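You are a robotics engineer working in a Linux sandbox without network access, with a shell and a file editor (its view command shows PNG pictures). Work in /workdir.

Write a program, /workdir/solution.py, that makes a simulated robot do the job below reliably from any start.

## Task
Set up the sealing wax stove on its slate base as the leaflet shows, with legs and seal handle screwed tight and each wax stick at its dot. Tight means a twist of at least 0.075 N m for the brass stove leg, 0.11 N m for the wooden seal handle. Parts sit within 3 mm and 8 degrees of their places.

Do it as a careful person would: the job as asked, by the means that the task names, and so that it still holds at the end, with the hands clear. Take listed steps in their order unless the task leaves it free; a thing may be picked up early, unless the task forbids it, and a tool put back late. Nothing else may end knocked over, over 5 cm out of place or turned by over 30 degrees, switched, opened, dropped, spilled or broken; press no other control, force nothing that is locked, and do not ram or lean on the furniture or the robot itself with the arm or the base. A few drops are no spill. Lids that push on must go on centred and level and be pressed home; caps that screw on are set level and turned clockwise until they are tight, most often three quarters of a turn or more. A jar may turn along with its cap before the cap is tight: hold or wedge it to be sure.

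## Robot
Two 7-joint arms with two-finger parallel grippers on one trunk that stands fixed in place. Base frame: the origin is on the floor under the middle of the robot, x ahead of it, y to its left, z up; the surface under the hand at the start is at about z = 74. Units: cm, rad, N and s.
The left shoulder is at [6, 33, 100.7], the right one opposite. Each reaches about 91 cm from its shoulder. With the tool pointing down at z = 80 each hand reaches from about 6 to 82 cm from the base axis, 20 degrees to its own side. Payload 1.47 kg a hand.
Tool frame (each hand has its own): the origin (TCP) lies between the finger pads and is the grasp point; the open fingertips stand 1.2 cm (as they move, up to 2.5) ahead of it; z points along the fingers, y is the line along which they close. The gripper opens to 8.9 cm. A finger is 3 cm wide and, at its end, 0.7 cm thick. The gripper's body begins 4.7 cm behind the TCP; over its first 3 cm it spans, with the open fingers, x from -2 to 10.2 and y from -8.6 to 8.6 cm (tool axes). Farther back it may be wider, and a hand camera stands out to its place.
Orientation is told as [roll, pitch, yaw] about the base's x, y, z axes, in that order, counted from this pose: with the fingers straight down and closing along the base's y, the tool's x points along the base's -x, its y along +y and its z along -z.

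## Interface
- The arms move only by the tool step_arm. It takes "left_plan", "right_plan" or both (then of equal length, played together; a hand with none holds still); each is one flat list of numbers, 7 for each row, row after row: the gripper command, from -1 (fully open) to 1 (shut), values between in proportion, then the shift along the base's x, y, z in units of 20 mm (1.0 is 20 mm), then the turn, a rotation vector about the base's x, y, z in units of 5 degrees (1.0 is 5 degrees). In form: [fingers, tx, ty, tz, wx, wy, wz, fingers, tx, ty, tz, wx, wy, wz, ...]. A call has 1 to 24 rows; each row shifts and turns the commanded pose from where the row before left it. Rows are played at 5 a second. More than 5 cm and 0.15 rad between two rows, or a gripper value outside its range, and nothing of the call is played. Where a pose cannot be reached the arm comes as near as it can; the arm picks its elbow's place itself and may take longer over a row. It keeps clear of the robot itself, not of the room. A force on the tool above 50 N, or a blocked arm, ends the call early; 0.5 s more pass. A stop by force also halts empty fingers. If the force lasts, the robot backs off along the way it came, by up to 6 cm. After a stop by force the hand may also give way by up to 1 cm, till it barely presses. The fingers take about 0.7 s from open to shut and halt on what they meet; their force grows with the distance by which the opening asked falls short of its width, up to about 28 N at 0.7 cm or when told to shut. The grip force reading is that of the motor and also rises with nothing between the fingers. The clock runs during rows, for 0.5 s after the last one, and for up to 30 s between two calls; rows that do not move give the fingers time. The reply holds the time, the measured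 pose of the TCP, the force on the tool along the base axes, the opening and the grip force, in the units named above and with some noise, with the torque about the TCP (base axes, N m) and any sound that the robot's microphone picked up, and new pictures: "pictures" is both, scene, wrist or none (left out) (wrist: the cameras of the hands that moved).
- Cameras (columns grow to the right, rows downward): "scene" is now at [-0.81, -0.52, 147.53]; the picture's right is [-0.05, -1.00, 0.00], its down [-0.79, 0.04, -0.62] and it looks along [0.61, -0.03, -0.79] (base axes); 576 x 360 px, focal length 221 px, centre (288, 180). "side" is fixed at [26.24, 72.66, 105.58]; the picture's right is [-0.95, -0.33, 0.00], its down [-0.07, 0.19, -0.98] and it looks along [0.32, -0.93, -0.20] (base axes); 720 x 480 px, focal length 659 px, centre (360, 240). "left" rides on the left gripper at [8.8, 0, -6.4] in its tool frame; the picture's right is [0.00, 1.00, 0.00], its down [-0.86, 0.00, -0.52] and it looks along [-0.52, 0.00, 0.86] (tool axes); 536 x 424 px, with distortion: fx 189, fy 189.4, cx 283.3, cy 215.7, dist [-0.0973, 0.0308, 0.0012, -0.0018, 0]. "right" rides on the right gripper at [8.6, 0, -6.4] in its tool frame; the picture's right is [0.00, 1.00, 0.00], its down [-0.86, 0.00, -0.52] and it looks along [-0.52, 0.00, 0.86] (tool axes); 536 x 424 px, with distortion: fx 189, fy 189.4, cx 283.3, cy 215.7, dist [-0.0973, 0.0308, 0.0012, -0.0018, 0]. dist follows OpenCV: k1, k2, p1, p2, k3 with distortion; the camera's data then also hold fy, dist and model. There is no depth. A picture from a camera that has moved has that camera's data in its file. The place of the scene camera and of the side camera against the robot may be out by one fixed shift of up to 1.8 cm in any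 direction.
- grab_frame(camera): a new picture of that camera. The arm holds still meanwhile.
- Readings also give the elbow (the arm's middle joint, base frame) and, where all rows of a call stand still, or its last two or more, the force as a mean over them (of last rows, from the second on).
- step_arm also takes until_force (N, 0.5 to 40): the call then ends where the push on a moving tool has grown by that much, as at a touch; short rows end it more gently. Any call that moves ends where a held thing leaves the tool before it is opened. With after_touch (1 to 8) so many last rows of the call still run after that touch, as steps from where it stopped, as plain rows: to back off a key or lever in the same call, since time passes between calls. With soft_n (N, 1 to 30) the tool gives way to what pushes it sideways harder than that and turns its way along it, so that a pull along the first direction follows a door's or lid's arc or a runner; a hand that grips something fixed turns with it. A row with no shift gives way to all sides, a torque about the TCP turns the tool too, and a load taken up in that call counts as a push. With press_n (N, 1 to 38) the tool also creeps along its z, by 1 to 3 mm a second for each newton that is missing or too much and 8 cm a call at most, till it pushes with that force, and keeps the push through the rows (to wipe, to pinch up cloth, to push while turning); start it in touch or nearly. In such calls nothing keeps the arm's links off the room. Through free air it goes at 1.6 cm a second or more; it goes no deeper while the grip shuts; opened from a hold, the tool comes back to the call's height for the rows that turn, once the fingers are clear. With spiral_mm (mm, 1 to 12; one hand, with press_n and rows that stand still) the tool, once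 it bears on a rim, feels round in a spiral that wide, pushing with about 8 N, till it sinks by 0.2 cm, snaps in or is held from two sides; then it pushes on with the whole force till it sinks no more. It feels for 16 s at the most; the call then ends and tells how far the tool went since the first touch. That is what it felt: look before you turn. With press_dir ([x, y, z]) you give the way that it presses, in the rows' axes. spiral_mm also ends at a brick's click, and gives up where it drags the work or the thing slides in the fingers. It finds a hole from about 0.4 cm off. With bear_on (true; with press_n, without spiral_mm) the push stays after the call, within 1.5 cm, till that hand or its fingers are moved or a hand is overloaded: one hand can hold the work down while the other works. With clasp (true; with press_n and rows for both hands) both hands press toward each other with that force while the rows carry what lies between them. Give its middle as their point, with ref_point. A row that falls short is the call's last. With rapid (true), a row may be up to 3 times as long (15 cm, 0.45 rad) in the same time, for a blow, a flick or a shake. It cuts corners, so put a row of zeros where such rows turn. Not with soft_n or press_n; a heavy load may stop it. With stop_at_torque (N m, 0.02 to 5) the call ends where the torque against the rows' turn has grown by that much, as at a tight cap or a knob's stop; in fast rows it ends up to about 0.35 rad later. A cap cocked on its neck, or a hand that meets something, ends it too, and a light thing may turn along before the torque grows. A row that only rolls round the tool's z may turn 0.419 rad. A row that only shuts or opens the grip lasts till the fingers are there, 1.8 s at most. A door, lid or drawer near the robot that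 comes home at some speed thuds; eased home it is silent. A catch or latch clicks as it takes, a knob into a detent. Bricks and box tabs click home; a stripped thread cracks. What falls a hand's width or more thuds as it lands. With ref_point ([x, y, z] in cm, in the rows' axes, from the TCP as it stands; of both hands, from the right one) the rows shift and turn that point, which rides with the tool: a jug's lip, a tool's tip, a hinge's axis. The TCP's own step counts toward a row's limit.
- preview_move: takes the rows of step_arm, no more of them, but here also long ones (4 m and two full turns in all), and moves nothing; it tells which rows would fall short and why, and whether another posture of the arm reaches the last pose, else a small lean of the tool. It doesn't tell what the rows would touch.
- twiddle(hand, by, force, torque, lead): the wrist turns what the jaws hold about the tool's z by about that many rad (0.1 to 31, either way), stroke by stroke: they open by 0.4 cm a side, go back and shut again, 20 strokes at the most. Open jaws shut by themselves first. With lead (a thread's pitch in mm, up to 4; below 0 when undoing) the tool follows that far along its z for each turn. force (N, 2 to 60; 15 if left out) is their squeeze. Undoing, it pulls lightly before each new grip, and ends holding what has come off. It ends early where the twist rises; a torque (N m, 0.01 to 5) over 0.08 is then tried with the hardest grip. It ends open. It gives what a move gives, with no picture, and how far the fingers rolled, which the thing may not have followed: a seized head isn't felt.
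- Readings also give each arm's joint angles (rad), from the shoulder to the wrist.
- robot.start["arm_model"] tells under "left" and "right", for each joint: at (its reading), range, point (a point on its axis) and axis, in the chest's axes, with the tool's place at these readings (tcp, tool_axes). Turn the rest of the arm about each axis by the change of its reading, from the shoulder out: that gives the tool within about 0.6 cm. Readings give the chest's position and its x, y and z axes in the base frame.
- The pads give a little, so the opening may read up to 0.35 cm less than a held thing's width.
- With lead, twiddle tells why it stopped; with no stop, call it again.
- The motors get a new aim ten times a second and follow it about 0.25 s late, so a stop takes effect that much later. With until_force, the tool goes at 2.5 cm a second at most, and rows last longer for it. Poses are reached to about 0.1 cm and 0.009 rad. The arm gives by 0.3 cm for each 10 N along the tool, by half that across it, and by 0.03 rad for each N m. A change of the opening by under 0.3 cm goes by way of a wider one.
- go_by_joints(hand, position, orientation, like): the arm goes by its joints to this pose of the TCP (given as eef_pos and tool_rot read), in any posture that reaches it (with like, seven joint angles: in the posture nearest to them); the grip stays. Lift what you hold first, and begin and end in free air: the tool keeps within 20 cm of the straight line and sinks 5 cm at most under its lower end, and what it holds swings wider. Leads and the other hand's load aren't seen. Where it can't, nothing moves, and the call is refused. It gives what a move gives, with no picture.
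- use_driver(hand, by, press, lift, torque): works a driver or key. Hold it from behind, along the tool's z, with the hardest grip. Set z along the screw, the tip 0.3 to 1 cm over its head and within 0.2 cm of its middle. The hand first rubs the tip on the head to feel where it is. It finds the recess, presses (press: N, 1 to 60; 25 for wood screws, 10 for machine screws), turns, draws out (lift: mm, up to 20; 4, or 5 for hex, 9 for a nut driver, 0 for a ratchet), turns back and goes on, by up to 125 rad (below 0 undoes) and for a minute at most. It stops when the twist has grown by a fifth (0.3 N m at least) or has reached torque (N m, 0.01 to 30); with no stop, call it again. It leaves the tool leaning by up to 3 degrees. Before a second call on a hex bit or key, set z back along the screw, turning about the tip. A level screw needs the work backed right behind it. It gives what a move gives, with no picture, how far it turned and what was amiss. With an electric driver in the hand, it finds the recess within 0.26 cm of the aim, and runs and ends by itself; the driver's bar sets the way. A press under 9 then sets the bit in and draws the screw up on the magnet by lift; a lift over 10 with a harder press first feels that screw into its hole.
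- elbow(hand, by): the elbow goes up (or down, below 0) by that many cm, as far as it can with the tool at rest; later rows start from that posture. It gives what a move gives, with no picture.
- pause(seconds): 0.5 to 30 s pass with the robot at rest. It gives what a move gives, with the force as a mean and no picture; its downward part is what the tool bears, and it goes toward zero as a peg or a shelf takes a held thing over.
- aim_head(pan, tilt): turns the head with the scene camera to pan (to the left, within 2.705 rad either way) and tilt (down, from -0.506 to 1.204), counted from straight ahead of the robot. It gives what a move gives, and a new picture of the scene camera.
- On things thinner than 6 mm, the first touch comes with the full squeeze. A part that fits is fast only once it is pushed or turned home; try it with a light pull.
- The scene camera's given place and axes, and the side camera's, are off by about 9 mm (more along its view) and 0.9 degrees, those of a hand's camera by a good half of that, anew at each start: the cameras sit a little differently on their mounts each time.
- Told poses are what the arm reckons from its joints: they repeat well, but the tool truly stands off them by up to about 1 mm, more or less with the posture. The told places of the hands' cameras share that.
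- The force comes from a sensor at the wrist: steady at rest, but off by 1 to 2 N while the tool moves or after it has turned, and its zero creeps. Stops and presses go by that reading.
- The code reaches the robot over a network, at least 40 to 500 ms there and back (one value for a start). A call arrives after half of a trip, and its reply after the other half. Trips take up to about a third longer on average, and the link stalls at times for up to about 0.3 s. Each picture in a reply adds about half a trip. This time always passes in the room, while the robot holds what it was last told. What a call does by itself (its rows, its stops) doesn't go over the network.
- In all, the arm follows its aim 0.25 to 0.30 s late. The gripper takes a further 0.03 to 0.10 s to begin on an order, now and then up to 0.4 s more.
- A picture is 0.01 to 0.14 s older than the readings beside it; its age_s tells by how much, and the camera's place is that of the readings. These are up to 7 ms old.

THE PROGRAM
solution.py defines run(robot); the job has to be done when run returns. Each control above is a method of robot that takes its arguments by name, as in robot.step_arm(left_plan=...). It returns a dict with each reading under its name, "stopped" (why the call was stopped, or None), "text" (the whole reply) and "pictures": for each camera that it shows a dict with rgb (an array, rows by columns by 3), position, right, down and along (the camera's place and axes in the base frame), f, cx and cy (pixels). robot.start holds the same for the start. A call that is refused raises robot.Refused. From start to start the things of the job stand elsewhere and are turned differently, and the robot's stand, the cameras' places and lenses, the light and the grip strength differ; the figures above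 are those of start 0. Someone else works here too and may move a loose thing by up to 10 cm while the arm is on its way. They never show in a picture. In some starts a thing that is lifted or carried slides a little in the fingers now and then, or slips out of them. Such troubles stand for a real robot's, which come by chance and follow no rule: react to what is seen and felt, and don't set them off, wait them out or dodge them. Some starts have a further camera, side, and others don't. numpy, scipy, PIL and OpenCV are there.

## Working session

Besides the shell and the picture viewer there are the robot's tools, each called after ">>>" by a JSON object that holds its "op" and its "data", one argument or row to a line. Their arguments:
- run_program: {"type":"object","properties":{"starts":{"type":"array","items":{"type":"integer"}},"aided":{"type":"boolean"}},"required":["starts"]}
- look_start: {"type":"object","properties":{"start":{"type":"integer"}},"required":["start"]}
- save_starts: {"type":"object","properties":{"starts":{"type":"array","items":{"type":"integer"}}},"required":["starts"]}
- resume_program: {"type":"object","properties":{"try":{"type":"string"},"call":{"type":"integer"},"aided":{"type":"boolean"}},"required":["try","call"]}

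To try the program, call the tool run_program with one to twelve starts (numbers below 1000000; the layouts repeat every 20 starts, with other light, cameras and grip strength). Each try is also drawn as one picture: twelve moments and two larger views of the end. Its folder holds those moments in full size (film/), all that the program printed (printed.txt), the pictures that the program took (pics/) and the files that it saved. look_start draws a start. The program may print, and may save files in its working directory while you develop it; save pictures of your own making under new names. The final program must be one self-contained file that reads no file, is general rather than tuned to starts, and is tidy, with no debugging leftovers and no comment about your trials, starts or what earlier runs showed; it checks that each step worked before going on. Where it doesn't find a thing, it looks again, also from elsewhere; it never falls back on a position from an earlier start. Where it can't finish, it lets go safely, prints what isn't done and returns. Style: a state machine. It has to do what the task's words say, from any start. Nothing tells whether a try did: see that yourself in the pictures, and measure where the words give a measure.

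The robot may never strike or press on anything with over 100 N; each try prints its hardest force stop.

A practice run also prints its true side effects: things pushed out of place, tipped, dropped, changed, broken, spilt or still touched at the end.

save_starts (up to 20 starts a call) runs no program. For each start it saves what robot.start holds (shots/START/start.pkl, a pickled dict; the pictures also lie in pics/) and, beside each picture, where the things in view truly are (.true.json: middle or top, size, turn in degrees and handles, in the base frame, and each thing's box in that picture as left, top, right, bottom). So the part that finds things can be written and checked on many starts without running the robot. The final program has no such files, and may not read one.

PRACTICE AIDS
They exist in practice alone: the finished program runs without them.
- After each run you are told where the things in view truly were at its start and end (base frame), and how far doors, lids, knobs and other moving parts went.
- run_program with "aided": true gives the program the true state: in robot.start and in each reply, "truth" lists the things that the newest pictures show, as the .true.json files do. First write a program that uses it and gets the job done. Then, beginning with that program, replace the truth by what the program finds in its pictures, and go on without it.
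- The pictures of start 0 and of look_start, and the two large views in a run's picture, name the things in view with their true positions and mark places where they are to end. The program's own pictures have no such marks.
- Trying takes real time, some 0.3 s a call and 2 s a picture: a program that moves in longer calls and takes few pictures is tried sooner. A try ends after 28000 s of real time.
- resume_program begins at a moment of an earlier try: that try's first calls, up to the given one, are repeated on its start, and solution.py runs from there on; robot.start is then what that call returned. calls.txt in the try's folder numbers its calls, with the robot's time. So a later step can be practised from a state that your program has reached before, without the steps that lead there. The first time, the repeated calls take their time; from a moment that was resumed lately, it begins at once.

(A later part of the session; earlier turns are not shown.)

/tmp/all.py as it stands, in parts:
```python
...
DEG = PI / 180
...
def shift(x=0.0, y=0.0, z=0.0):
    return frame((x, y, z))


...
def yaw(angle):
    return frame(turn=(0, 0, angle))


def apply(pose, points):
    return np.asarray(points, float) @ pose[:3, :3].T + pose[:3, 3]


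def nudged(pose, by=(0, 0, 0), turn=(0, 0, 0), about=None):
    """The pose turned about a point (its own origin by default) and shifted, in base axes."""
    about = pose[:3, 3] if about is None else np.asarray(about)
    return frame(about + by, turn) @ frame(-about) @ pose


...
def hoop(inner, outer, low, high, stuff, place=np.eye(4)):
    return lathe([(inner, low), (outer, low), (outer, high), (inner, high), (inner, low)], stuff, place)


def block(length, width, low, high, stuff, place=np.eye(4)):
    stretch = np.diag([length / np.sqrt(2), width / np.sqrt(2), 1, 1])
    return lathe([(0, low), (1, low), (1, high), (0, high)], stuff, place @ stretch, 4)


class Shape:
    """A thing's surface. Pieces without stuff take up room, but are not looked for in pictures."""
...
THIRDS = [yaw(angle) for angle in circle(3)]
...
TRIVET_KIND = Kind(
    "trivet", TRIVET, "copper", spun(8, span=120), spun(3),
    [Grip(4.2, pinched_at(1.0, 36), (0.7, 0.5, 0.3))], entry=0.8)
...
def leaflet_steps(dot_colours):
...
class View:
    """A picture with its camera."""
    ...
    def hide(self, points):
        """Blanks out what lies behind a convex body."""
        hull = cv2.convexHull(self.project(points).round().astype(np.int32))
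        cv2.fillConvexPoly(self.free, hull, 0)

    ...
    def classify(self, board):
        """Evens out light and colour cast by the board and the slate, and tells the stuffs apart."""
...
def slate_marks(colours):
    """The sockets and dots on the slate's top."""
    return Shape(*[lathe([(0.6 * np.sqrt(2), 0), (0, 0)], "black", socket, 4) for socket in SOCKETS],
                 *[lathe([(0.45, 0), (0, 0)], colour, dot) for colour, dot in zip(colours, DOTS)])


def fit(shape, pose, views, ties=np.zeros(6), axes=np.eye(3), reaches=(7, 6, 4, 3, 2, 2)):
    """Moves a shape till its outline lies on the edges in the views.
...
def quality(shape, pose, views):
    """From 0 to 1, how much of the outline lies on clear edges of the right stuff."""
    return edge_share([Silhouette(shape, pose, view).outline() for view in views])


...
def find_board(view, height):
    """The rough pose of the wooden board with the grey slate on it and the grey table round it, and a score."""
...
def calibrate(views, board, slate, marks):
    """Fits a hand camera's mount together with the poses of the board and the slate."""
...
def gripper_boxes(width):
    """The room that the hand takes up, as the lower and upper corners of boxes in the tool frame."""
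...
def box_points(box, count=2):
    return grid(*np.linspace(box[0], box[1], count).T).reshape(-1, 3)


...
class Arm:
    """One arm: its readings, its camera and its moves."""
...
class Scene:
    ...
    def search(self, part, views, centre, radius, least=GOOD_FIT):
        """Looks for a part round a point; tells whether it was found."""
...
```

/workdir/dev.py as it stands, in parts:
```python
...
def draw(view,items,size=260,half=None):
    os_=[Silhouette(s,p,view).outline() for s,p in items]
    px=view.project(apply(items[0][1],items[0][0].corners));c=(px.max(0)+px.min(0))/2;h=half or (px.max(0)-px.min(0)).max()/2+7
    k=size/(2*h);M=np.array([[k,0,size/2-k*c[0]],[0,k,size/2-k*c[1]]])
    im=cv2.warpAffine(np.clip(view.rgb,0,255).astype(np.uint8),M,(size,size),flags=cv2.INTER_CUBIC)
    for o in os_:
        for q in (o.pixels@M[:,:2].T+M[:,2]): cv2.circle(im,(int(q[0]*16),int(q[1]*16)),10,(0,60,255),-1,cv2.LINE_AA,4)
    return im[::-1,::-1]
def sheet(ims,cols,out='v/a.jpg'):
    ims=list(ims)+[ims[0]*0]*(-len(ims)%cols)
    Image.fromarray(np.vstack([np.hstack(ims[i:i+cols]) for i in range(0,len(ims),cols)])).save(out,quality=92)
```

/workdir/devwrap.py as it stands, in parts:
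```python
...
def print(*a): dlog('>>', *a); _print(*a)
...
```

View /workdir/runs/009_start2/film.png

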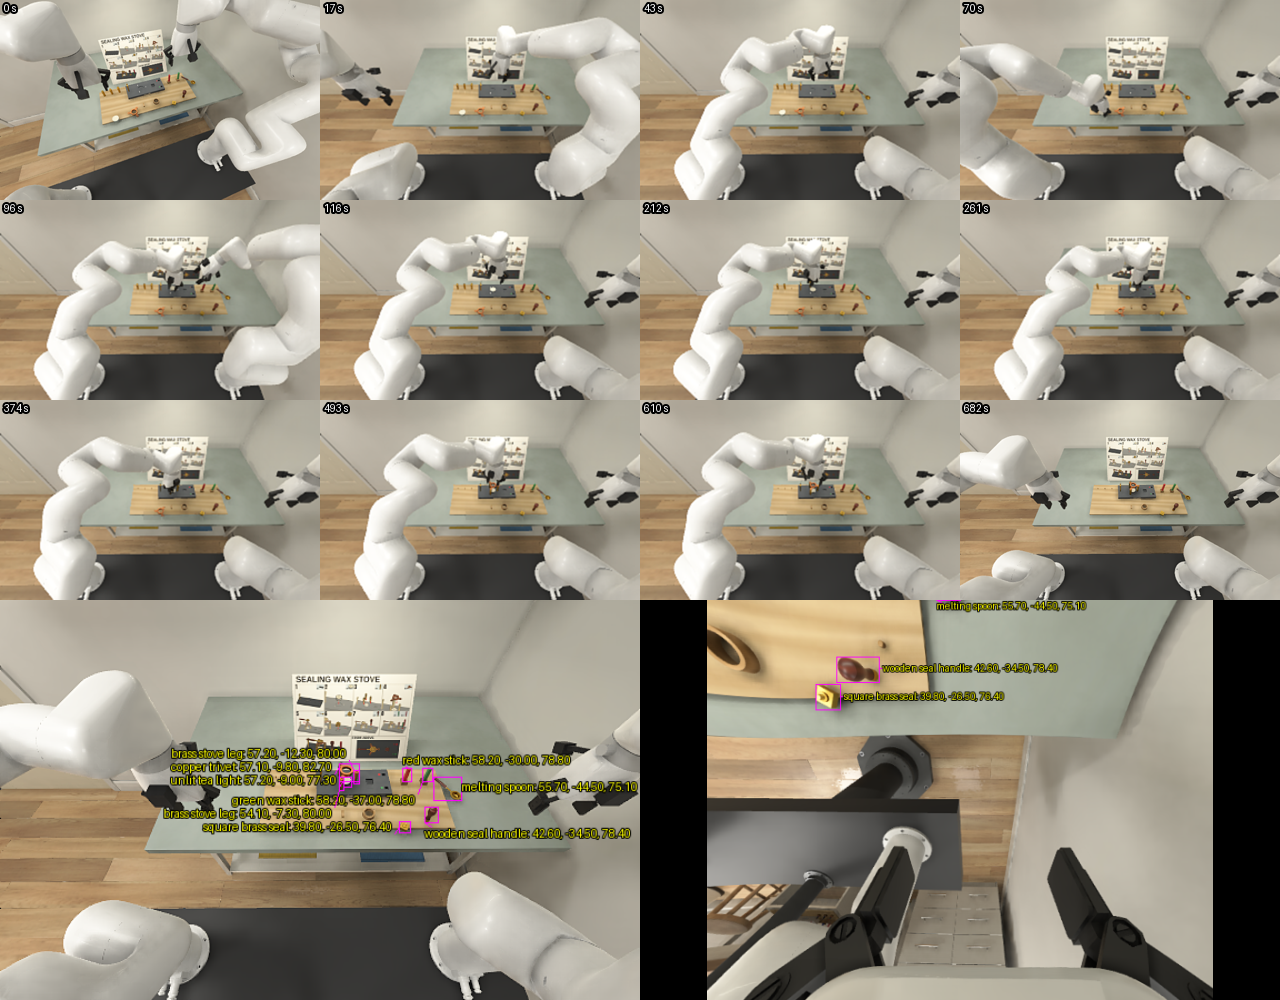

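```bash
cd /workdir && ls runs/009_start2/film; ls runs/009_start2/pics | head -5; for s in 0 9; do grep -v "^\[\|search\|plan \|^    [a-z ]* at " runs/009_start$s/log.txt | awk '/trivet/{n++} n<4' | cut -c1-200; done; grep hold runs/009_start[09]/log.txt | cut -c24-200
```

```text
00_0s.png
01_17s.png
02_43s.png
03_70s.png
04_96s.png
05_116s.png
06_212s.png
07_261s.png
08_374s.png
09_493s.png
10_610s.png
11_682s.png
000_left.json
000_left.png
000_right.json
000_right.png
000_scene.json
    slate [ 62.8  -11.98  77.04] offset [ 0.13  0.02 -0.07]
    track tea light True [0.8  0.95 0.67] at [73.05 20.54 74.75] tilt 0.0 err [-0.05 -0.06  0.05] true tilt 0
    sunk False [0.06 0.02 0.41] F [-0.9  0.4  0.8]
     #47 step_arm the left tool went since the first touch: [-0.15, 0.04, -0.37] / stopped in row 2 (left hand): it sank and bears again, or is held from two sides
    sunk True [-0.1   0.06 -0.06] F [ 0.4 -0.4  0.1]
    seated tea light True [0.8  0.97] off seat [-0.07 -0.03  0.11] at [62.6  -9.27 77.46] tilt 0.0 err [ 0.   -0.07  0.16] true tilt 0
    track stove leg True [0.89 0.95 0.96] at [65.67  5.45 78.  ] tilt 0.0 err [-0.03 -0.05  0.  ] true tilt 0
>> Setback: the stove leg has slipped out of the fingers.
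    seated stove leg True [0.92 0.56] off seat [0.01 0.01 0.28] at [65.59 -7.48 80.28] tilt 0.0 err [-0.01  0.02 -0.02] true tilt 0
     #88 twiddle fingers rolled: 18.675 / strokes: 7
>> Setback: the stove leg has not come tight.
    seated stove leg True [0.85 0.88] off seat [ 0.   -0.03  0.11] at [65.6  -7.55 80.11] tilt 0.0 err [ 0.   -0.05  0.11] true tilt 0
     #100 twiddle fingers rolled: 0.192 / strokes: 2 / stopped: the twist at the wrist rose to the torque asked for
    track stove leg True [0.95 0.95 0.97] at [65.68 15.49 78.01] tilt 0.0 err [-0.02 -0.01  0.01] true tilt 0
    sunk True [-0.05  0.01  0.32] F [ 0.  -0.2  0.5]
    seated stove leg True [0.86 0.58] off seat [0.   0.01 0.29] at [ 62.68 -12.58  80.29] tilt 0.0 err [-0.02  0.02 -0.01] true tilt 0
     #139 twiddle fingers rolled: 17.994 / strokes: 8 / stopped: the twist at the wrist rose to the torque asked for
    track stove leg True [0.96 0.85 0.94] at [65.63 10.48 78.01] tilt 0.0 err [-0.07 -0.02  0.01] true tilt 0
    SIDE VIEW True
    sunk True [-0.07 -0.07  0.39] F [-0.1 -0.2  0. ]
    seated stove leg True [0.91 0.79] off seat [0.03 0.03 0.35] at [59.73 -7.41 80.35] tilt 0.0 err [ 0.03 -0.01  0.05] true tilt 0
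     #179 twiddle fingers rolled: 18.675 / strokes: 7
>> Setback: the stove leg has not come tight.
    seated stove leg True [0.77 0.82] off seat [-0.01  0.01  0.01] at [59.69 -7.41 80.01] tilt 0.0 err [-0.01 -0.01  0.01] true tilt 0
     #192 twiddle fingers rolled: 0.035 / strokes: 2 / stopped: the twist at the wrist rose to the torque asked for
    track trivet False [0.76 0.82 0.56] at [42.38 12.94 75.15] tilt 14.1 err [ 0.02 -0.01  0.05] true tilt 14 dyaw -1.2
>> The trivet has moved.
    track trivet False [0.79 0.79 0.61] at [42.39 12.97 75.1 ] tilt 14.8 err [0.03 0.02 0.01] true tilt 14 dyaw -1.3
    slate [52.75 -7.06 77.1 ] offset [ 0.03 -0.07 -0.06]
    track tea light True [0.84 0.87 0.48] at [61.45 18.63 75.3 ] tilt 18.0 err [0.05 0.03 0.  ] true tilt 19
    sunk False [-0.02 -0.06  0.46] F [0.  0.3 0. ]
     #47 step_arm the left tool went since the first touch: [-0.23, 0.14, -0.4] / stopped in row 2 (left hand): it sank and bears again, or is held from two sides
    sunk True [-0.22  0.11  0.03] F [-0.2  0.   0.5]
    seated tea light True [0.82 0.95] off seat [-0.03  0.02  0.09] at [52.58 -4.19 77.44] tilt 0.0 err [-0.02  0.01  0.14] true tilt 0
    track stove leg True [0.94 0.92 0.95] at [55.72 10.49 78.  ] tilt 0.0 err [ 0.02 -0.01  0.  ] true tilt 0
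    sunk True [-0.05  0.    0.33] F [-1.3  0.7  0.4]
     #74 twiddle fingers rolled: 18.71 / strokes: 8 / stopped: the twist at the wrist rose to the torque asked for
    track stove leg True [0.94 0.96 0.97] at [55.7 15.5 78. ] tilt 0.0 err [-0. -0.  0.] true tilt 0
    sunk True [-0.01 -0.03  0.3 ] F [-0.4  0.  -0.2]
     #96 twiddle fingers rolled: 18.64 / strokes: 8 / stopped: the twist at the wrist rose to the torque asked for
    track stove leg True [0.92 0.92 0.95] at [55.69 20.5  78.  ] tilt 0.0 err [-0.01  0.   -0.  ] true tilt 0
    sunk False [ 0.02 -0.01  0.82] F [ 0.1  0.1 -0.7]
     #117 step_arm the left tool went since the first touch: [-0.15, 0.03, -0.06]
    sunk True [-0.2   0.03  0.24] F [ 2.5 -3.9  2.6]
     #119 twiddle fingers rolled: 18.64 / strokes: 8 / stopped: the twist at the wrist rose to the torque asked for
    track trivet True [0.84 0.84 0.73] at [57.25 30.06 74.6 ] tilt 0.0 err [-0.07 -0.03 -0.  ] true tilt 0 dyaw 0.5
    sunk True [-0.02 -0.03  0.32] F [-0.2  0.3  0. ]
    seated trivet False [0.59 0.68] off seat [-0.05 -0.06  0.32] at [53.14 -3.77 82.72] tilt 0.2 err [-0.08 -0.05  0.02] true tilt 0 dyaw -0.6
    track trivet False [0.65 0.82 0.67] at [53.19 -3.7  82.7 ] tilt 1.2 err [-0.01  0.02  0.02] true tilt 0 dyaw 0.3
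:    hold: vs plan [-0.05  0.02 -0.02] [ 0.  0. -0.] at [62.69 -9.18 79.35] tilt 0.2 err [-0.11  0.02  0.05] true tilt 0 slate [ 62.75 -12.03  77.04]
:    hold: vs plan [0.06 0.12 0.1 ] [ 0. -0. -0.] at [ 62.54 -12.82  82.48] tilt 0.2 err [-0.06 -0.12  0.08] true tilt 1 slate [ 62.75 -12.01  77.04]
:    hold: vs plan [0.14 0.05 0.16] [ 0.   -2.26  0.  ] at [59.56 -7.6  82.33] tilt 2.2 err [-0.04 -0.1   0.13] true tilt 0 slate [ 62.74 -11.91  77.04]
:    hold: vs plan [-0.1   0.02  0.07] [ 0.  0. -0.] at [52.64 -4.19 79.33] tilt 0.2 err [-0.06 -0.09  0.03] true tilt 2 slate [52.69 -7.1  77.1 ]
:    hold: vs plan [-0.05  0.03  0.06] [0. 0. 0.] at [55.73 -2.52 82.45] tilt 0.2 err [ 0.03 -0.12  0.05] true tilt 0 slate [52.72 -7.06 77.1 ]
:    hold: vs plan [-0.04  0.   -0.02] [-0.  0.  0.] at [52.63 -7.64 82.51] tilt 0.1 err [-0.07 -0.04  0.01] true tilt 0 slate [52.62 -7.06 77.1 ]
:    hold: vs plan [-0.03  0.02  0.05] [0. 0. 0.] at [49.58 -2.6  82.56] tilt 0.2 err [-0.02 -0.1  -0.04] true tilt 0 slate [52.64 -7.07 77.1 ]
:    hold: vs plan [-0.02  0.03 -0.02] [ 0.   -0.    0.84] at [53.34 -3.8  84.77] tilt 0.3 err [-0.   -0.06  0.07] true tilt 1 dyaw -0.6 slate [52.51 -7.02 77.1 ]
:    hold: vs plan [-0.09 -0.02  0.14] [-0.   -0.   -1.13] at [53.13 -3.64 84.62] tilt 0.7 err [-0.06 -0.03  0.  ] true tilt 1 dyaw 1.0 slate [52.51 -7.04 77.1 ]
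:    hold: vs plan [0.03 0.01 0.05] [-0.   -0.   -1.64] at [53.15 -3.66 84.74] tilt 0.2 err [ 0.08 -0.06  0.04] true tilt 1 dyaw 2.4 slate [52.52 -7.   77.1 ]
:    hold: vs plan [ 0.02 -0.02 -0.02] [-0.   -0.   -1.48] at [53.17 -3.67 84.72] tilt 0.4 err [-0.01 -0.06  0.01] true tilt 1 dyaw 2.1 slate [52.5  -7.06 77.1 ]
:    hold: vs plan [ 0.07 -0.02 -0.05] [-0.   -0.    1.58] at [53.22 -3.71 84.71] tilt 0.1 err [-0.03 -0.07  0.11] true tilt 1 dyaw -1.9 slate [52.5  -7.01 77.1 ]
```

```bash
cd /workdir && cat > rp.py <<'EOF'
"""helpers on a run folder: calls(run), show(run,a,b), pic(run,callnumber)"""
import pickle,glob,numpy as np,sys
from PIL import Image
np.set_printoptions(precision=2,suppress=True,linewidth=200)
def calls(run):
    C=pickle.load(open(f'/workdir/runs/{run}/calls.pkl','rb'));F=sorted(glob.glob(f'/workdir/runs/{run}/pics/*.png'));F=[f for f in F if '/000_' not in f]
    for n,kw,r in C[1:]:
        if isinstance(r,dict):
            for c,p in r['pictures'].items():
                if F: p['file']=F.pop(0);assert c in p['file']
    return C
def show(run,a,b):
    for i,(n,kw,r) in list(enumerate(calls(run)))[a:b+1]:
        h=kw.get('hand') or kw.get('camera') or ('left' if 'left_plan' in kw else 'right');o={k:v for k,v in kw.items() if 'plan' not in k and k not in('hand','position','orientation','like')}
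        if not isinstance(r,dict) or 't' not in r: print(i,n,h);continue
        s=''
        if h+'_plan' in kw: P=np.reshape(kw[h+'_plan'],(-1,7));s=f'{len(P)}r {P[:,1:4].sum(0)*2}'
        print(i,n[:4],h[0],s,o or '',f"t{r['t']:.0f}",np.array(r[h+'_eef_pos']),np.degrees(r[h+'_tool_rot']).round(1),'F',np.array(r[h+'_ft_force']),'w',r[h+'_gripper_width'],'STOP' if r['stopped'] else '')
def pics(run,ns,out='/workdir/v/a.jpg',cols=3,crop=None,k=1):
    C=calls(run);ims=[]
    for n in ns:
        im=Image.open(list(C[n][2]['pictures'].values())[0]['file']).convert('RGB').rotate(180)
        if crop: im=im.crop(crop)
        ims.append(np.array(im.resize((int(im.width*k),int(im.height*k)),Image.BICUBIC)))
    ims+=[ims[0]*0]*(-len(ims)%cols)
    Image.fromarray(np.vstack([np.hstack(ims[i:i+cols]) for i in range(0,len(ims),cols)])).save(out,quality=90)
if __name__=='__main__':
    if sys.argv[2]=='p': pics(sys.argv[1],[int(x) for x in sys.argv[3:]],cols=min(3,len(sys.argv)-3),crop=(110,60,410,360),k=1.3)
    else: show(sys.argv[1],int(sys.argv[2]),int(sys.argv[3]))
EOF
python3 rp.py 009_start0 62 89; python3 rp.py 009_start2 33 46; python3 rp.py 009_start2 p 156 167 170
```

```text
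62 grab_frame left
63 step l 1r [-0.04  0.08  0.  ]  t120 [65.09  5.85 84.18] [  0.    8.  150.2] F [ 0.  -0.2  0.3] w 2.83 
64 step l 1r [-0.04 -0.01  0.02]  t121 [64.96  5.86 84.2 ] [  0.    8.  150.2] F [ 0.1 -0.2  0.3] w 2.83 
65 step l 1r [ 0.05 -0.02  0.01]  t122 [65.12  5.76 84.25] [  0.    8.  149.7] F [ 0.  -0.2  0.3] w 2.83 
66 step l 1r [-0.06  0.05 -0.03]  t123 [64.97  5.89 84.21] [  0.    8.  149.7] F [0.  0.  0.3] w 2.83 
67 step l 11r [ 0.5  -0.32 -3.62] {'until_force': 4} t126 [65.53  5.53 80.55] [  0.    8.  149.7] F [-0.2  0.1  0.1] w 2.83 
68 step l 2r [0. 0. 0.]  t127 [65.54  5.55 80.57] [  0.   8. 150.] F [-0.1 -0.2  0.2] w 1.44 
69 step l 4r [0. 0. 2.]  t129 [65.59  5.56 82.68] [  0.    8.1 150.1] F [-0.2  0.2  1.4] w 0.61 
70 step l 3r [0.   0.   7.99]  t130 [65.47  5.48 90.49] [  0.    7.8 150.1] F [-0.4 -0.3 -0.8] w 0.61 
71 step l 6r [  0.   -12.91   0.18]  t132 [65.54 -7.38 90.7 ] [ -0.1   8.  150.1] F [-0.2  0.1 -0.3] w 0.61 
72 step l 3r [-0.07 -0.05 -5.63]  t134 [65.55 -7.53 85.23] [  0.    8.1 150. ] F [-0.4  0.5 -0.9] w 0.61 
73 step l 2r [0. 0. 0.]  t136 [65.5  -7.47 85.03] [  0.    8.1 150. ] F [-0.3 -0.2 -0.2] w 1.27 
74 step l 1r [0.   0.   2.91]  t138 [65.46 -7.48 87.84] [  0.    8.1 150. ] F [-0.1 -0.2 -0.1] w 1.27 
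75 go_b l   t142 [64.64 -7.34 88.92] [-4.8 -2.2 31.5] F [0.  1.  0.5] w 1.27 
76 step l 2r [0. 0. 0.]  t144 [64.65 -7.35 88.95] [-4.8 -2.2 31.5] F [0.1 0.9 0.5] w 8.87 
77 grab_frame left
78 go_b l   t147 [64.7  -6.93 89.  ] [  0.   10.1 145.8] F [0.  0.  0.2] w 8.87 
79 grab_frame left
80 go_b l   t151 [ 29.81  27.09 101.04] [  0.    0.1 179.8] F [-0.2 -0.4 -0.2] w 8.87 
81 go_b r   t154 [65.67 -7.58 87.68] [   0.2    0.1 -157. ] F [ 0.5 -0.2  0.2] w 8.87 
82 grab_frame right
83 step r 1r [ 0.01  0.06 -1.19]  t156 [65.66 -7.41 86.5 ] [  -0.2    0.1 -157. ] F [ 0.5 -0.3  0. ] w 2.64 
84 step r 1r [ 0.01 -0.07 -0.01]  t157 [65.67 -7.42 86.5 ] [  -0.2    0.1 -157. ] F [ 0.7 -0.3  0. ] w 2.64 
85 step r 1r [ 0.01 -0.07 -0.01]  t158 [65.78 -7.54 86.5 ] [  -0.2    0.1 -157. ] F [ 0.4 -0.4  0.1] w 2.64 
86 step r 1r [-0.07  0.02 -0.01]  t159 [65.66 -7.46 86.45] [   0.    -0.3 -157. ] F [ 0.7 -0.4  0.6] w 2.64 
87 step r 11r [ 0.    0.   -3.65] {'until_force': 4} t162 [65.62 -7.49 82.83] [   0.    -0.2 -157. ] F [0.  0.1 0.2] w 2.64 
88 twid r  {'by': 28, 'force': 20, 'torque': 0.115, 'lead': 1.0} t222 [65.7  -7.46 82.53] [ 0.2  0.  31.9] F [ 0.   0.2 -0.1] w 2.2 
89 step r 4r [0.   0.   3.65]  t223 [65.73 -7.46 86.2 ] [ 0.2  0.  31.9] F [-0.2  0.1 -0.3] w 2.2 
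33 grab_frame left
34 step l 1r [-0.03  0.04  0.1 ]  t66 [39.84 11.3  80.07] [  0.1   0.1 149.9] F [-0.1  0.4  0.1] w 5.21 
35 step l 1r [-0.04 -0.05 -0.04]  t67 [39.71 11.21 79.95] [ -0.4  -0.2 150.4] F [-0.2  0.2  0.1] w 5.21 
36 step l 1r [0.06 0.01 0.05]  t68 [39.83 11.22 80.08] [  0.1   0.1 149.9] F [0.  0.1 0.2] w 5.21 
37 step l 6r [-0.04  0.01 -1.81] {'until_force': 4} t70 [39.73 11.26 78.21] [  0.1   0.  149.9] F [ 0.1 -0.3  0. ] w 5.21 
38 step l 2r [0. 0. 0.]  t72 [39.73 11.26 78.23] [  0.1   0.  149.9] F [0. 0. 0.] w 3.74 
39 step l 4r [0. 0. 2.]  t73 [39.73 11.19 80.25] [  0.1   0.  149.9] F [ 0.  -0.2 -0.4] w 3.74 
40 step l 3r [0.   0.   8.09]  t74 [39.72 11.23 88.31] [  0.1   0.  150. ] F [ 0.2  0.1 -0.4] w 3.74 
41 step l 11r [ 17.33 -19.94   0.02]  t77 [56.99 -8.76 88.39] [ -0.2   0.2 149.9] F [ 0.  -0.1 -0.4] w 3.74 
42 step l 3r [ 0.06  0.05 -6.66]  t79 [57.06 -8.65 81.68] [  0.   0. 150.] F [-0.4 -0.2 -0.4] w 3.74 
43 grab_frame left
44 step l 1r [-0.18 -0.08 -0.95]  t80 [56.88 -8.71 80.8 ] [  0.1  -0.1 150. ] F [ 0.  -0.2 -0.3] w 3.74 
45 step l 10r [ 0.   0.  -1.4] {'until_force': 3} t81 [56.9  -8.77 80.58] [  0.1  -0.1 150. ] F [0.1 0.1 0. ] w 3.74 STOP
46 step l 2r [0. 0. 0.] {'press_n': 6, 'spiral_mm': 3} t90 [57.13 -8.8  80.11] [ -0.2   0.4 151.1] F [-0.3  1.   0.9] w 3.74 STOPTraceback (most recent call last):
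  File "/workdir/rp.py", line 28, in <module>
    if sys.argv[2]=='p': pics(sys.argv[1],[int(x) for x in sys.argv[3:]],cols=min(3,len(sys.argv)-3),crop=(110,60,410,360),k=1.3)
                         ~~~~^^^^^^^^^^^^^^^^^^^^^^^^^^^^^^^^^^^^^^^^^^^^^^^^^^^^^^^^^^^^^^^^^^^^^^^^^^^^^^^^^^^^^^^^^^^^^^^^^^^^
  File "/workdir/rp.py", line 22, in pics
    im=Image.open(list(C[n][2]['pictures'].values())[0]['file']).convert('RGB').rotate(180)
                  ~~~~~~~~~~~~~~~~~~~~~~~~~~~~~~~~~~^^^
IndexError: list index out of range
```

```bash
cd /workdir && cat > d9.py <<'EOF'
from rp import *
X=[];Y=[];Z=[]
for run in ('009_start0','009_start2','009_start9'):
    C=calls(run);cmd={};last={};prev={}
    for n,kw,r in C[1:]:
        if n=='go_by_joints': h=kw['hand'];cmd[h]=np.array(kw['position']);last[h]=np.array(r[h+'_eef_pos']);prev[h]=None
        elif n=='twiddle': cmd.pop(kw['hand'],0)
        elif n=='step_arm':
            h='left' if 'left_plan' in kw else 'right';d=np.reshape(kw[h+'_plan'],(-1,7))[:,1:4].sum(0)*2;m=np.array(r[h+'_eef_pos'])
            if h in cmd and not r['stopped'] and 'press_n' not in kw:
                e=m-last[h]-d
                if prev[h] is not None: X.append(prev[h]);Y.append(e);Z.append((*d,'until_force' in kw))
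                prev[h]=e
            else: cmd[h]=m;prev[h]=None
            last[h]=m
X,Y,Z=map(np.array,(X,Y,Z));L=np.linalg.norm(Z[:,:3],axis=1)
for name,k in (('zero',L==0),('tiny',(L>0)&(L<.3)),('mid',(L>.3)&(L<3)&(Z[:,3]==0)),('feel',Z[:,3]==1),('big',(L>3)&(Z[:,3]==0))):
    print(name,k.sum(),'rms e',np.sqrt((Y[k]**2).mean(0)),'mean',Y[k].mean(0),'slope on prev e',(X[k]*Y[k]).sum()/(X[k]**2).sum(),'slope on d',(Z[k,:3]*Y[k]).sum()/max((Z[k,:3]**2).sum(),1e-9))
k=(L>0)&(L<.3)
for a,b,c in list(zip(X[k],Y[k],Z[k]))[:14]: print(a,c[:3],b)
print([i for i,c in enumerate(calls('009_start2')) if c[0]=='grab_frame' and 150<i<180])
EOF
python3 d9.py; python3 rp.py 009_start2 p 156 168 170
```

```text
zero 21 rms e [0.03 0.02 0.06] mean [0.   0.01 0.01] slope on prev e -0.39115762638987855 slope on d 0.0
tiny 78 rms e [0.05 0.05 0.06] mean [ 0. -0. -0.] slope on prev e -0.5460177800475592 slope on d 0.6454295838723363
mid 96 rms e [0.04 0.04 0.06] mean [-0.01  0.01 -0.  ] slope on prev e -0.39321560065142014 slope on d -0.0030500949145320657
feel 25 rms e [0.05 0.03 0.06] mean [-0.01  0.01 -0.01] slope on prev e -0.4524285983641615 slope on d 0.003397525370342509
big 61 rms e [0.05 0.05 0.06] mean [-0.  0. -0.] slope on prev e -0.489715922203347 slope on d -0.0005235142136634647
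[-0.03  0.   -0.05] [0.01 0.01 0.06] [-0.03 -0.02  0.06]
[ 0.   -0.09 -0.05] [-0.    0.06  0.04] [ 0.02  0.14 -0.02]
[ 0.02  0.14 -0.02] [-0.01 -0.08  0.02] [-0.06 -0.12  0.04]
[-0.06 -0.12  0.04] [ 0.03  0.06 -0.02] [0.03 0.01 0.04]
[ 0.04 -0.05  0.  ] [-0.04  0.08  0.  ] [ 0.06  0.02 -0.03]
[ 0.06  0.02 -0.03] [-0.04 -0.01  0.02] [-0.09  0.02 -0.  ]
[-0.09  0.02 -0.  ] [ 0.05 -0.02  0.01] [ 0.11 -0.08  0.04]
[ 0.11 -0.08  0.04] [-0.06  0.05 -0.03] [-0.09  0.08 -0.01]
[-0.02  0.11  0.01] [ 0.01 -0.07 -0.01] [-0.    0.06  0.01]
[-0.    0.06  0.01] [ 0.01 -0.07 -0.01] [ 0.1  -0.05  0.01]
[ 0.1  -0.05  0.01] [-0.07  0.02 -0.01] [-0.05  0.06 -0.04]
[-0.05 -0.05 -0.02] [0.05 0.05 0.02] [ 0.03  0.05 -0.03]
[ 0.03  0.05 -0.03] [-0.02 -0.04  0.02] [ 0.05 -0.06  0.  ]
[ 0.05 -0.06  0.  ] [-0.04  0.03  0.  ] [-0.04  0.03  0.02]
[156, 168, 170, 173, 177, 179]
```

View /workdir/v/a.jpg

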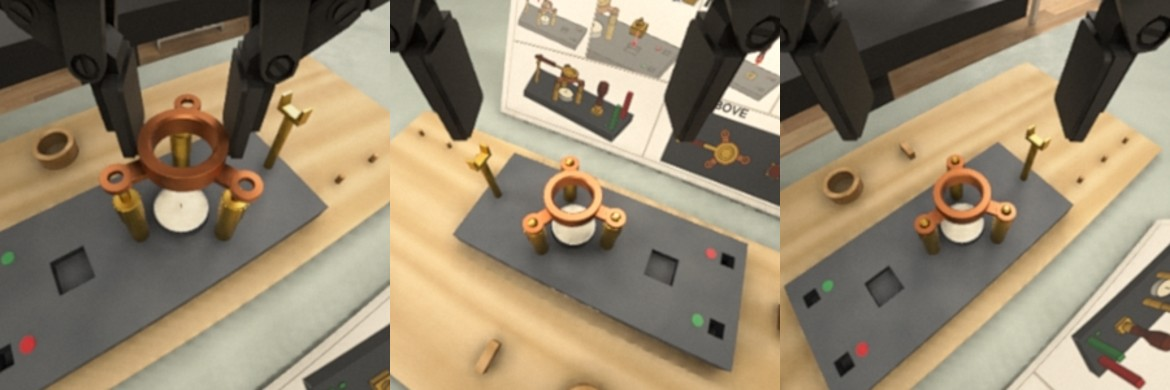

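```bash
cd /workdir && cat > d9.py <<'EOF'
from rp import *
import collections
for mode in ('asked','measured'):
  E=collections.defaultdict(list)
  for run in ('009_start0','009_start2','009_start9'):
    C=calls(run);cmd={};cnt={};why={}
    for n,kw,r in C[1:]:
        if n=='go_by_joints': h=kw['hand'];cmd[h]=np.array(kw['position'] if mode=='asked' else r[h+'_eef_pos']);cnt[h]=0;why[h]='gbj';E['gbj',0].append(r[h+'_eef_pos']-np.array(kw['position']))
        elif n=='twiddle': h=kw['hand'];cmd[h]=np.array(r[h+'_eef_pos']);cnt[h]=0;why[h]='twid'
        elif n=='step_arm':
            h='left' if 'left_plan' in kw else 'right';d=np.reshape(kw[h+'_plan'],(-1,7))[:,1:4].sum(0)*2;m=np.array(r[h+'_eef_pos'])
            if h in cmd and not r['stopped'] and 'press_n' not in kw:
                cmd[h]=cmd[h]+d;cnt[h]+=1;E[why[h],min(cnt[h],8)//2*2+1].append(m-cmd[h])
                L=np.linalg.norm(d)
                if why[h]=='gbj': E['kind','zero' if L==0 else 'tiny' if L<.3 else 'feel' if 'until_force' in kw else 'mid' if L<3 else 'big'].append(m-cmd[h])
            else: cmd[h]=m;cnt[h]=0;why[h]='stop'
  print(mode)
  for k in sorted(E,key=str): print('  ',k,len(E[k]),np.sqrt(np.mean(np.square(E[k]),0)).round(3).tolist())
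EOF
python3 d9.py
```

```text
asked
   ('gbj', 0) 235 [0.034, 0.043, 0.04]
   ('gbj', 1) 116 [0.031, 0.027, 0.038]
   ('gbj', 3) 84 [0.038, 0.034, 0.042]
   ('gbj', 5) 43 [0.034, 0.032, 0.042]
   ('gbj', 7) 40 [0.044, 0.036, 0.041]
   ('gbj', 9) 87 [0.049, 0.058, 0.052]
   ('kind', 'big') 87 [0.049, 0.046, 0.047]
   ('kind', 'feel') 25 [0.041, 0.031, 0.041]
   ('kind', 'mid') 105 [0.036, 0.037, 0.045]
   ('kind', 'tiny') 78 [0.038, 0.045, 0.044]
   ('kind', 'zero') 75 [0.031, 0.029, 0.038]
   ('stop', 1) 16 [0.018, 0.011, 0.066]
   ('stop', 3) 27 [0.046, 0.033, 0.038]
   ('twid', 1) 11 [0.037, 0.016, 0.032]
   ('twid', 3) 11 [0.039, 0.032, 0.057]
measured
   ('gbj', 0) 235 [0.034, 0.043, 0.04]
   ('gbj', 1) 116 [0.038, 0.043, 0.044]
   ('gbj', 3) 84 [0.046, 0.054, 0.054]
   ('gbj', 5) 43 [0.037, 0.057, 0.052]
   ('gbj', 7) 40 [0.049, 0.038, 0.051]
   ('gbj', 9) 87 [0.054, 0.061, 0.064]
   ('kind', 'big') 87 [0.055, 0.052, 0.058]
   ('kind', 'feel') 25 [0.047, 0.053, 0.052]
   ('kind', 'mid') 105 [0.042, 0.049, 0.051]
   ('kind', 'tiny') 78 [0.047, 0.06, 0.056]
   ('kind', 'zero') 75 [0.034, 0.044, 0.048]
   ('stop', 1) 16 [0.018, 0.011, 0.066]
   ('stop', 3) 27 [0.046, 0.033, 0.038]
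   ('twid', 1) 11 [0.037, 0.016, 0.032]
   ('twid', 3) 11 [0.039, 0.032, 0.057]
```

```bash
cd /workdir && cat > replay.py <<'EOF'
"""load(run): recalibrates from the run's own pictures; view(n) gives the View of call n"""
from dev import *
import rp,os
class Run:
    def __init__(s,run):
        s.C=C=rp.calls(run);s.start=C[0][2];s.Refused=Exception;s.arms={h:Arm(s,h) for h in('right','left')}
        f=f'/tmp/cal_{run}.pkl'
        if os.path.exists(f):
            b,sl,A=pickle.load(open(f,'rb'));s.sc=Scene(b);s.sc.slate=sl
            for h in A: s.arms[h].mount,s.arms[h].offset=A[h]
        else:
            i=[i for i,c in enumerate(C) if c[0]=='aim_head'][0];s.sc=sc=Scene(find_board(View(s.pic(i)),75.1)[1])
            for h,a in s.arms.items():
                vs=[s.view(i) for i,c in enumerate(C[:60]) if c[0]=='grab_frame' and c[1]['camera']==h][:5]
                a.mount,b,sl=calibrate(vs,sc.board,sc.slate,slate_marks([]))
                if h=='right': sc.board,sc.slate=b,sl
                a.offset=sc.slate[:3,3]-sl[:3,3]
            pickle.dump((sc.board,sc.slate,{h:(a.mount,a.offset) for h,a in s.arms.items()}),open(f,'wb'))
        s.sc.marks=slate_marks(['red','green']);s.sc.parts=leaflet_steps(['red','green'])
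    def pic(s,i):
        p=list(s.C[i][2]['pictures'].values())[0];return {**p,'rgb':np.array(Image.open(p['file']).convert('RGB'))}
    def arm(s,i):
        a=s.arms[s.C[i][1]['camera']];a.reply=[r for n,k,r in s.C[:i] if isinstance(r,dict) and 't' in r][-1];return a
    def view(s,i,held=False):
        a=s.arm(i);v=View(s.pic(i),a.mount,a.offset);B=gripper_boxes(a.width)[:11]
        if held: B[:6,0,0]=.5
        for b in B: v.hide(apply(a.pose,box_points(b,3)))
        v.classify(s.sc.board);return v
EOF
cat > d10.py <<'EOF'
from replay import *
R=Run('009_start2');vs=[R.view(i) for i in(168,170,177,179)];hv=R.view(156,True)
def T(lo,hi,ri=1.57,ro=2.1,re=.74,w=.98,h=1.2): return Shape(hoop(ri,ro,0,h,"copper"),*[hoop(0.35,re,lo,hi,"copper",t@shift(3.4)) for t in THIRDS],*[block(1.0,w,lo,hi,"copper",t@shift(2.45)) for t in THIRDS])
P=shift(57.2,-9.05,82.05)@yaw(30*DEG);H=shift(57.6,-9.1,84.05)@yaw(30*DEG);ims=[]
H=nudged(H,(-.35,0,0))
for a in [(.32,.56),(.2,.5),(.1,.4),(0,.3),(0,.2),(0,.4),(0,.3,1.5),(0,.3,1.57,2.1,.7,.8),(0,.3,1.57,2.1,.75,.9),(0,.3,1.6,2.1,.8,1)]:
    sh=T(*a);p=fit(sh,P,vs);q=fit(sh,H,[hv],(0,0,0,3000,3000,0),reaches=(9,9,7,6,4,3,2,2));print(a,p[:3,3],f'{quality(sh,p,vs):.3f}',q[:3,3],f'{quality(sh,q,[hv]):.3f}')
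    if a in[(.32,.56),(0,.3)]: ims+=[draw(hv,[(sh,q)],380),draw(vs[0],[(sh,p)],380)]
sheet(ims,4)
EOF
python3 d10.py
```

```text
(0.32, 0.56) [57.13 -9.04 82.07] 0.733 [57.5  -9.12 83.97] 0.690
(0.2, 0.5) [57.12 -9.04 82.08] 0.737 [57.52 -9.12 84.01] 0.744
(0.1, 0.4) [57.12 -9.04 82.12] 0.736 [57.53 -9.13 84.06] 0.808
(0, 0.3) [57.12 -9.03 82.16] 0.711 [57.52 -9.13 84.09] 0.757
(0, 0.2) [57.11 -9.03 82.2 ] 0.675 [57.52 -9.12 84.08] 0.659
(0, 0.4) [57.12 -9.04 82.12] 0.721 [57.52 -9.12 84.05] 0.834
(0, 0.3, 1.5) [57.12 -9.04 82.15] 0.696 [57.53 -9.13 84.12] 0.725
(0, 0.3, 1.57, 2.1, 0.7, 0.8) [57.11 -9.03 82.17] 0.675 [57.55 -9.14 84.12] 0.638
(0, 0.3, 1.57, 2.1, 0.75, 0.9) [57.12 -9.03 82.16] 0.703 [57.52 -9.12 84.08] 0.750
(0, 0.3, 1.6, 2.1, 0.8, 1) [57.13 -9.04 82.15] 0.683 [57.47 -9.1  84.01] 0.762
```

View /workdir/v/a.jpg

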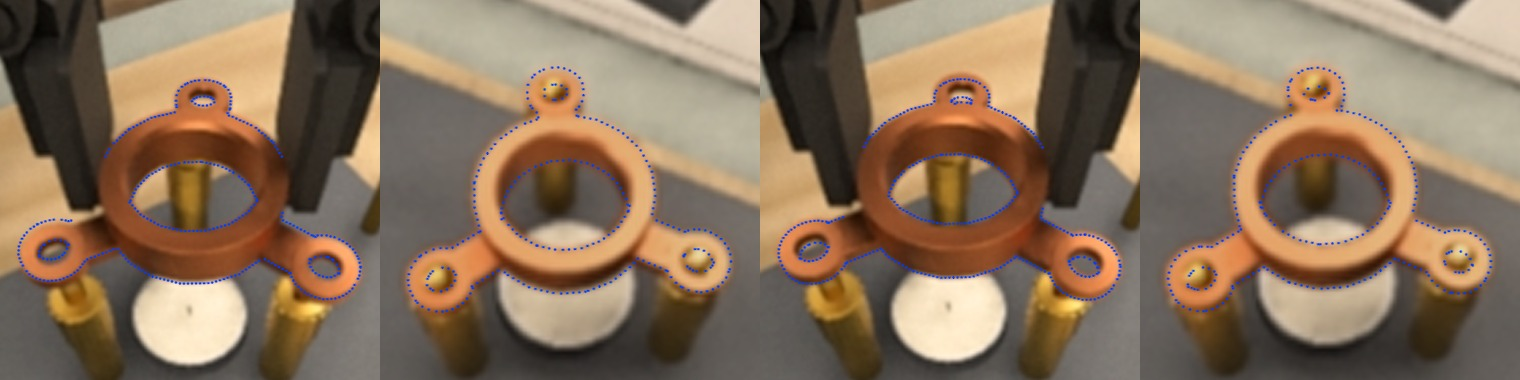

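```bash
cd /workdir && cat > d10.py <<'EOF'
from replay import *
import re,collections
R=Run('009_start2');R2=Run('009_start9')
def T(lo,hi,ri,ro,re,rh,w,hb): return Shape(hoop(ri,ro,0,1.2,"copper"),*[hoop(rh,re,lo,hi,"copper",t@shift(3.4)) for t in THIRDS],*[block(1.0,w,lo,hb,"copper",t@shift(2.45)) for t in THIRDS])
G=[([R.view(156,True)],shift(57.52,-9.12,84.05)@yaw(30*DEG)),([R.view(i) for i in(140,142)],shift(41.9,-.35,75.1)@yaw(-37*DEG+120*DEG))]
G[1]=(G[1][0],[p for p in R.sc.parts if p.kind is TRIVET_KIND and R.sc.search(p,G[1][0],G[1][1][:3,3],4)][0].pose)
x=np.array([0,.4,1.57,2.1,.74,.35,.98,.4])
def f(x):
    sh=T(*x);return np.array([quality(sh,fit(sh,p,v,(0,0,0,3000,3000,0),reaches=(4,3,2,2)),v) for v,p in G])
b=f(x).sum()
for it in range(2):
  for i in range(1,8):
    for d in(.04,-.04):
        while 1:
            y=x.copy();y[i]+=d;q=f(y).sum()
            if q>b+.002: x,b=y,q
            else: break
print(x,f(x))
T_=collections.Counter()
for run in('009_start0','009_start2','009_start9'):
    for n,kw,r in rp.calls(run)[1:]:
        if isinstance(r,dict):
            for l in r['text'].split('\n'):
                if not l.startswith(('left_','right_','chest','head','truth','t:','taken')): T_[n,re.sub(r'-?\d+\.?\d*','#',l)[:260]]+=1
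for k,v in T_.items(): print(v,k)
EOF
python3 d10.py
```

```text
[0.   0.44 1.57 2.1  0.74 0.39 0.94 0.4 ] [0.85 0.82]
25 ('step_arm', "right joints allow a turn about the tool's z of: [#, #]")
447 ('step_arm', "left joints allow a turn about the tool's z of: [#, #]")
20 ('step_arm', "stopped in row # (left hand): the force on the tool changed by as much as was asked; the commanded pose now lies on the row's line, as far along as the tool got")
11 ('step_arm', 'the left tool went since the first touch: [#, #, #]')
9 ('step_arm', 'stopped in row # (left hand): it sank and bears again, or is held from two sides; the commanded pose is now the measured one')
11 ('twiddle', 'fingers rolled: #')
11 ('twiddle', 'strokes: #')
9 ('twiddle', 'stopped: the twist at the wrist rose to the torque asked for')
```

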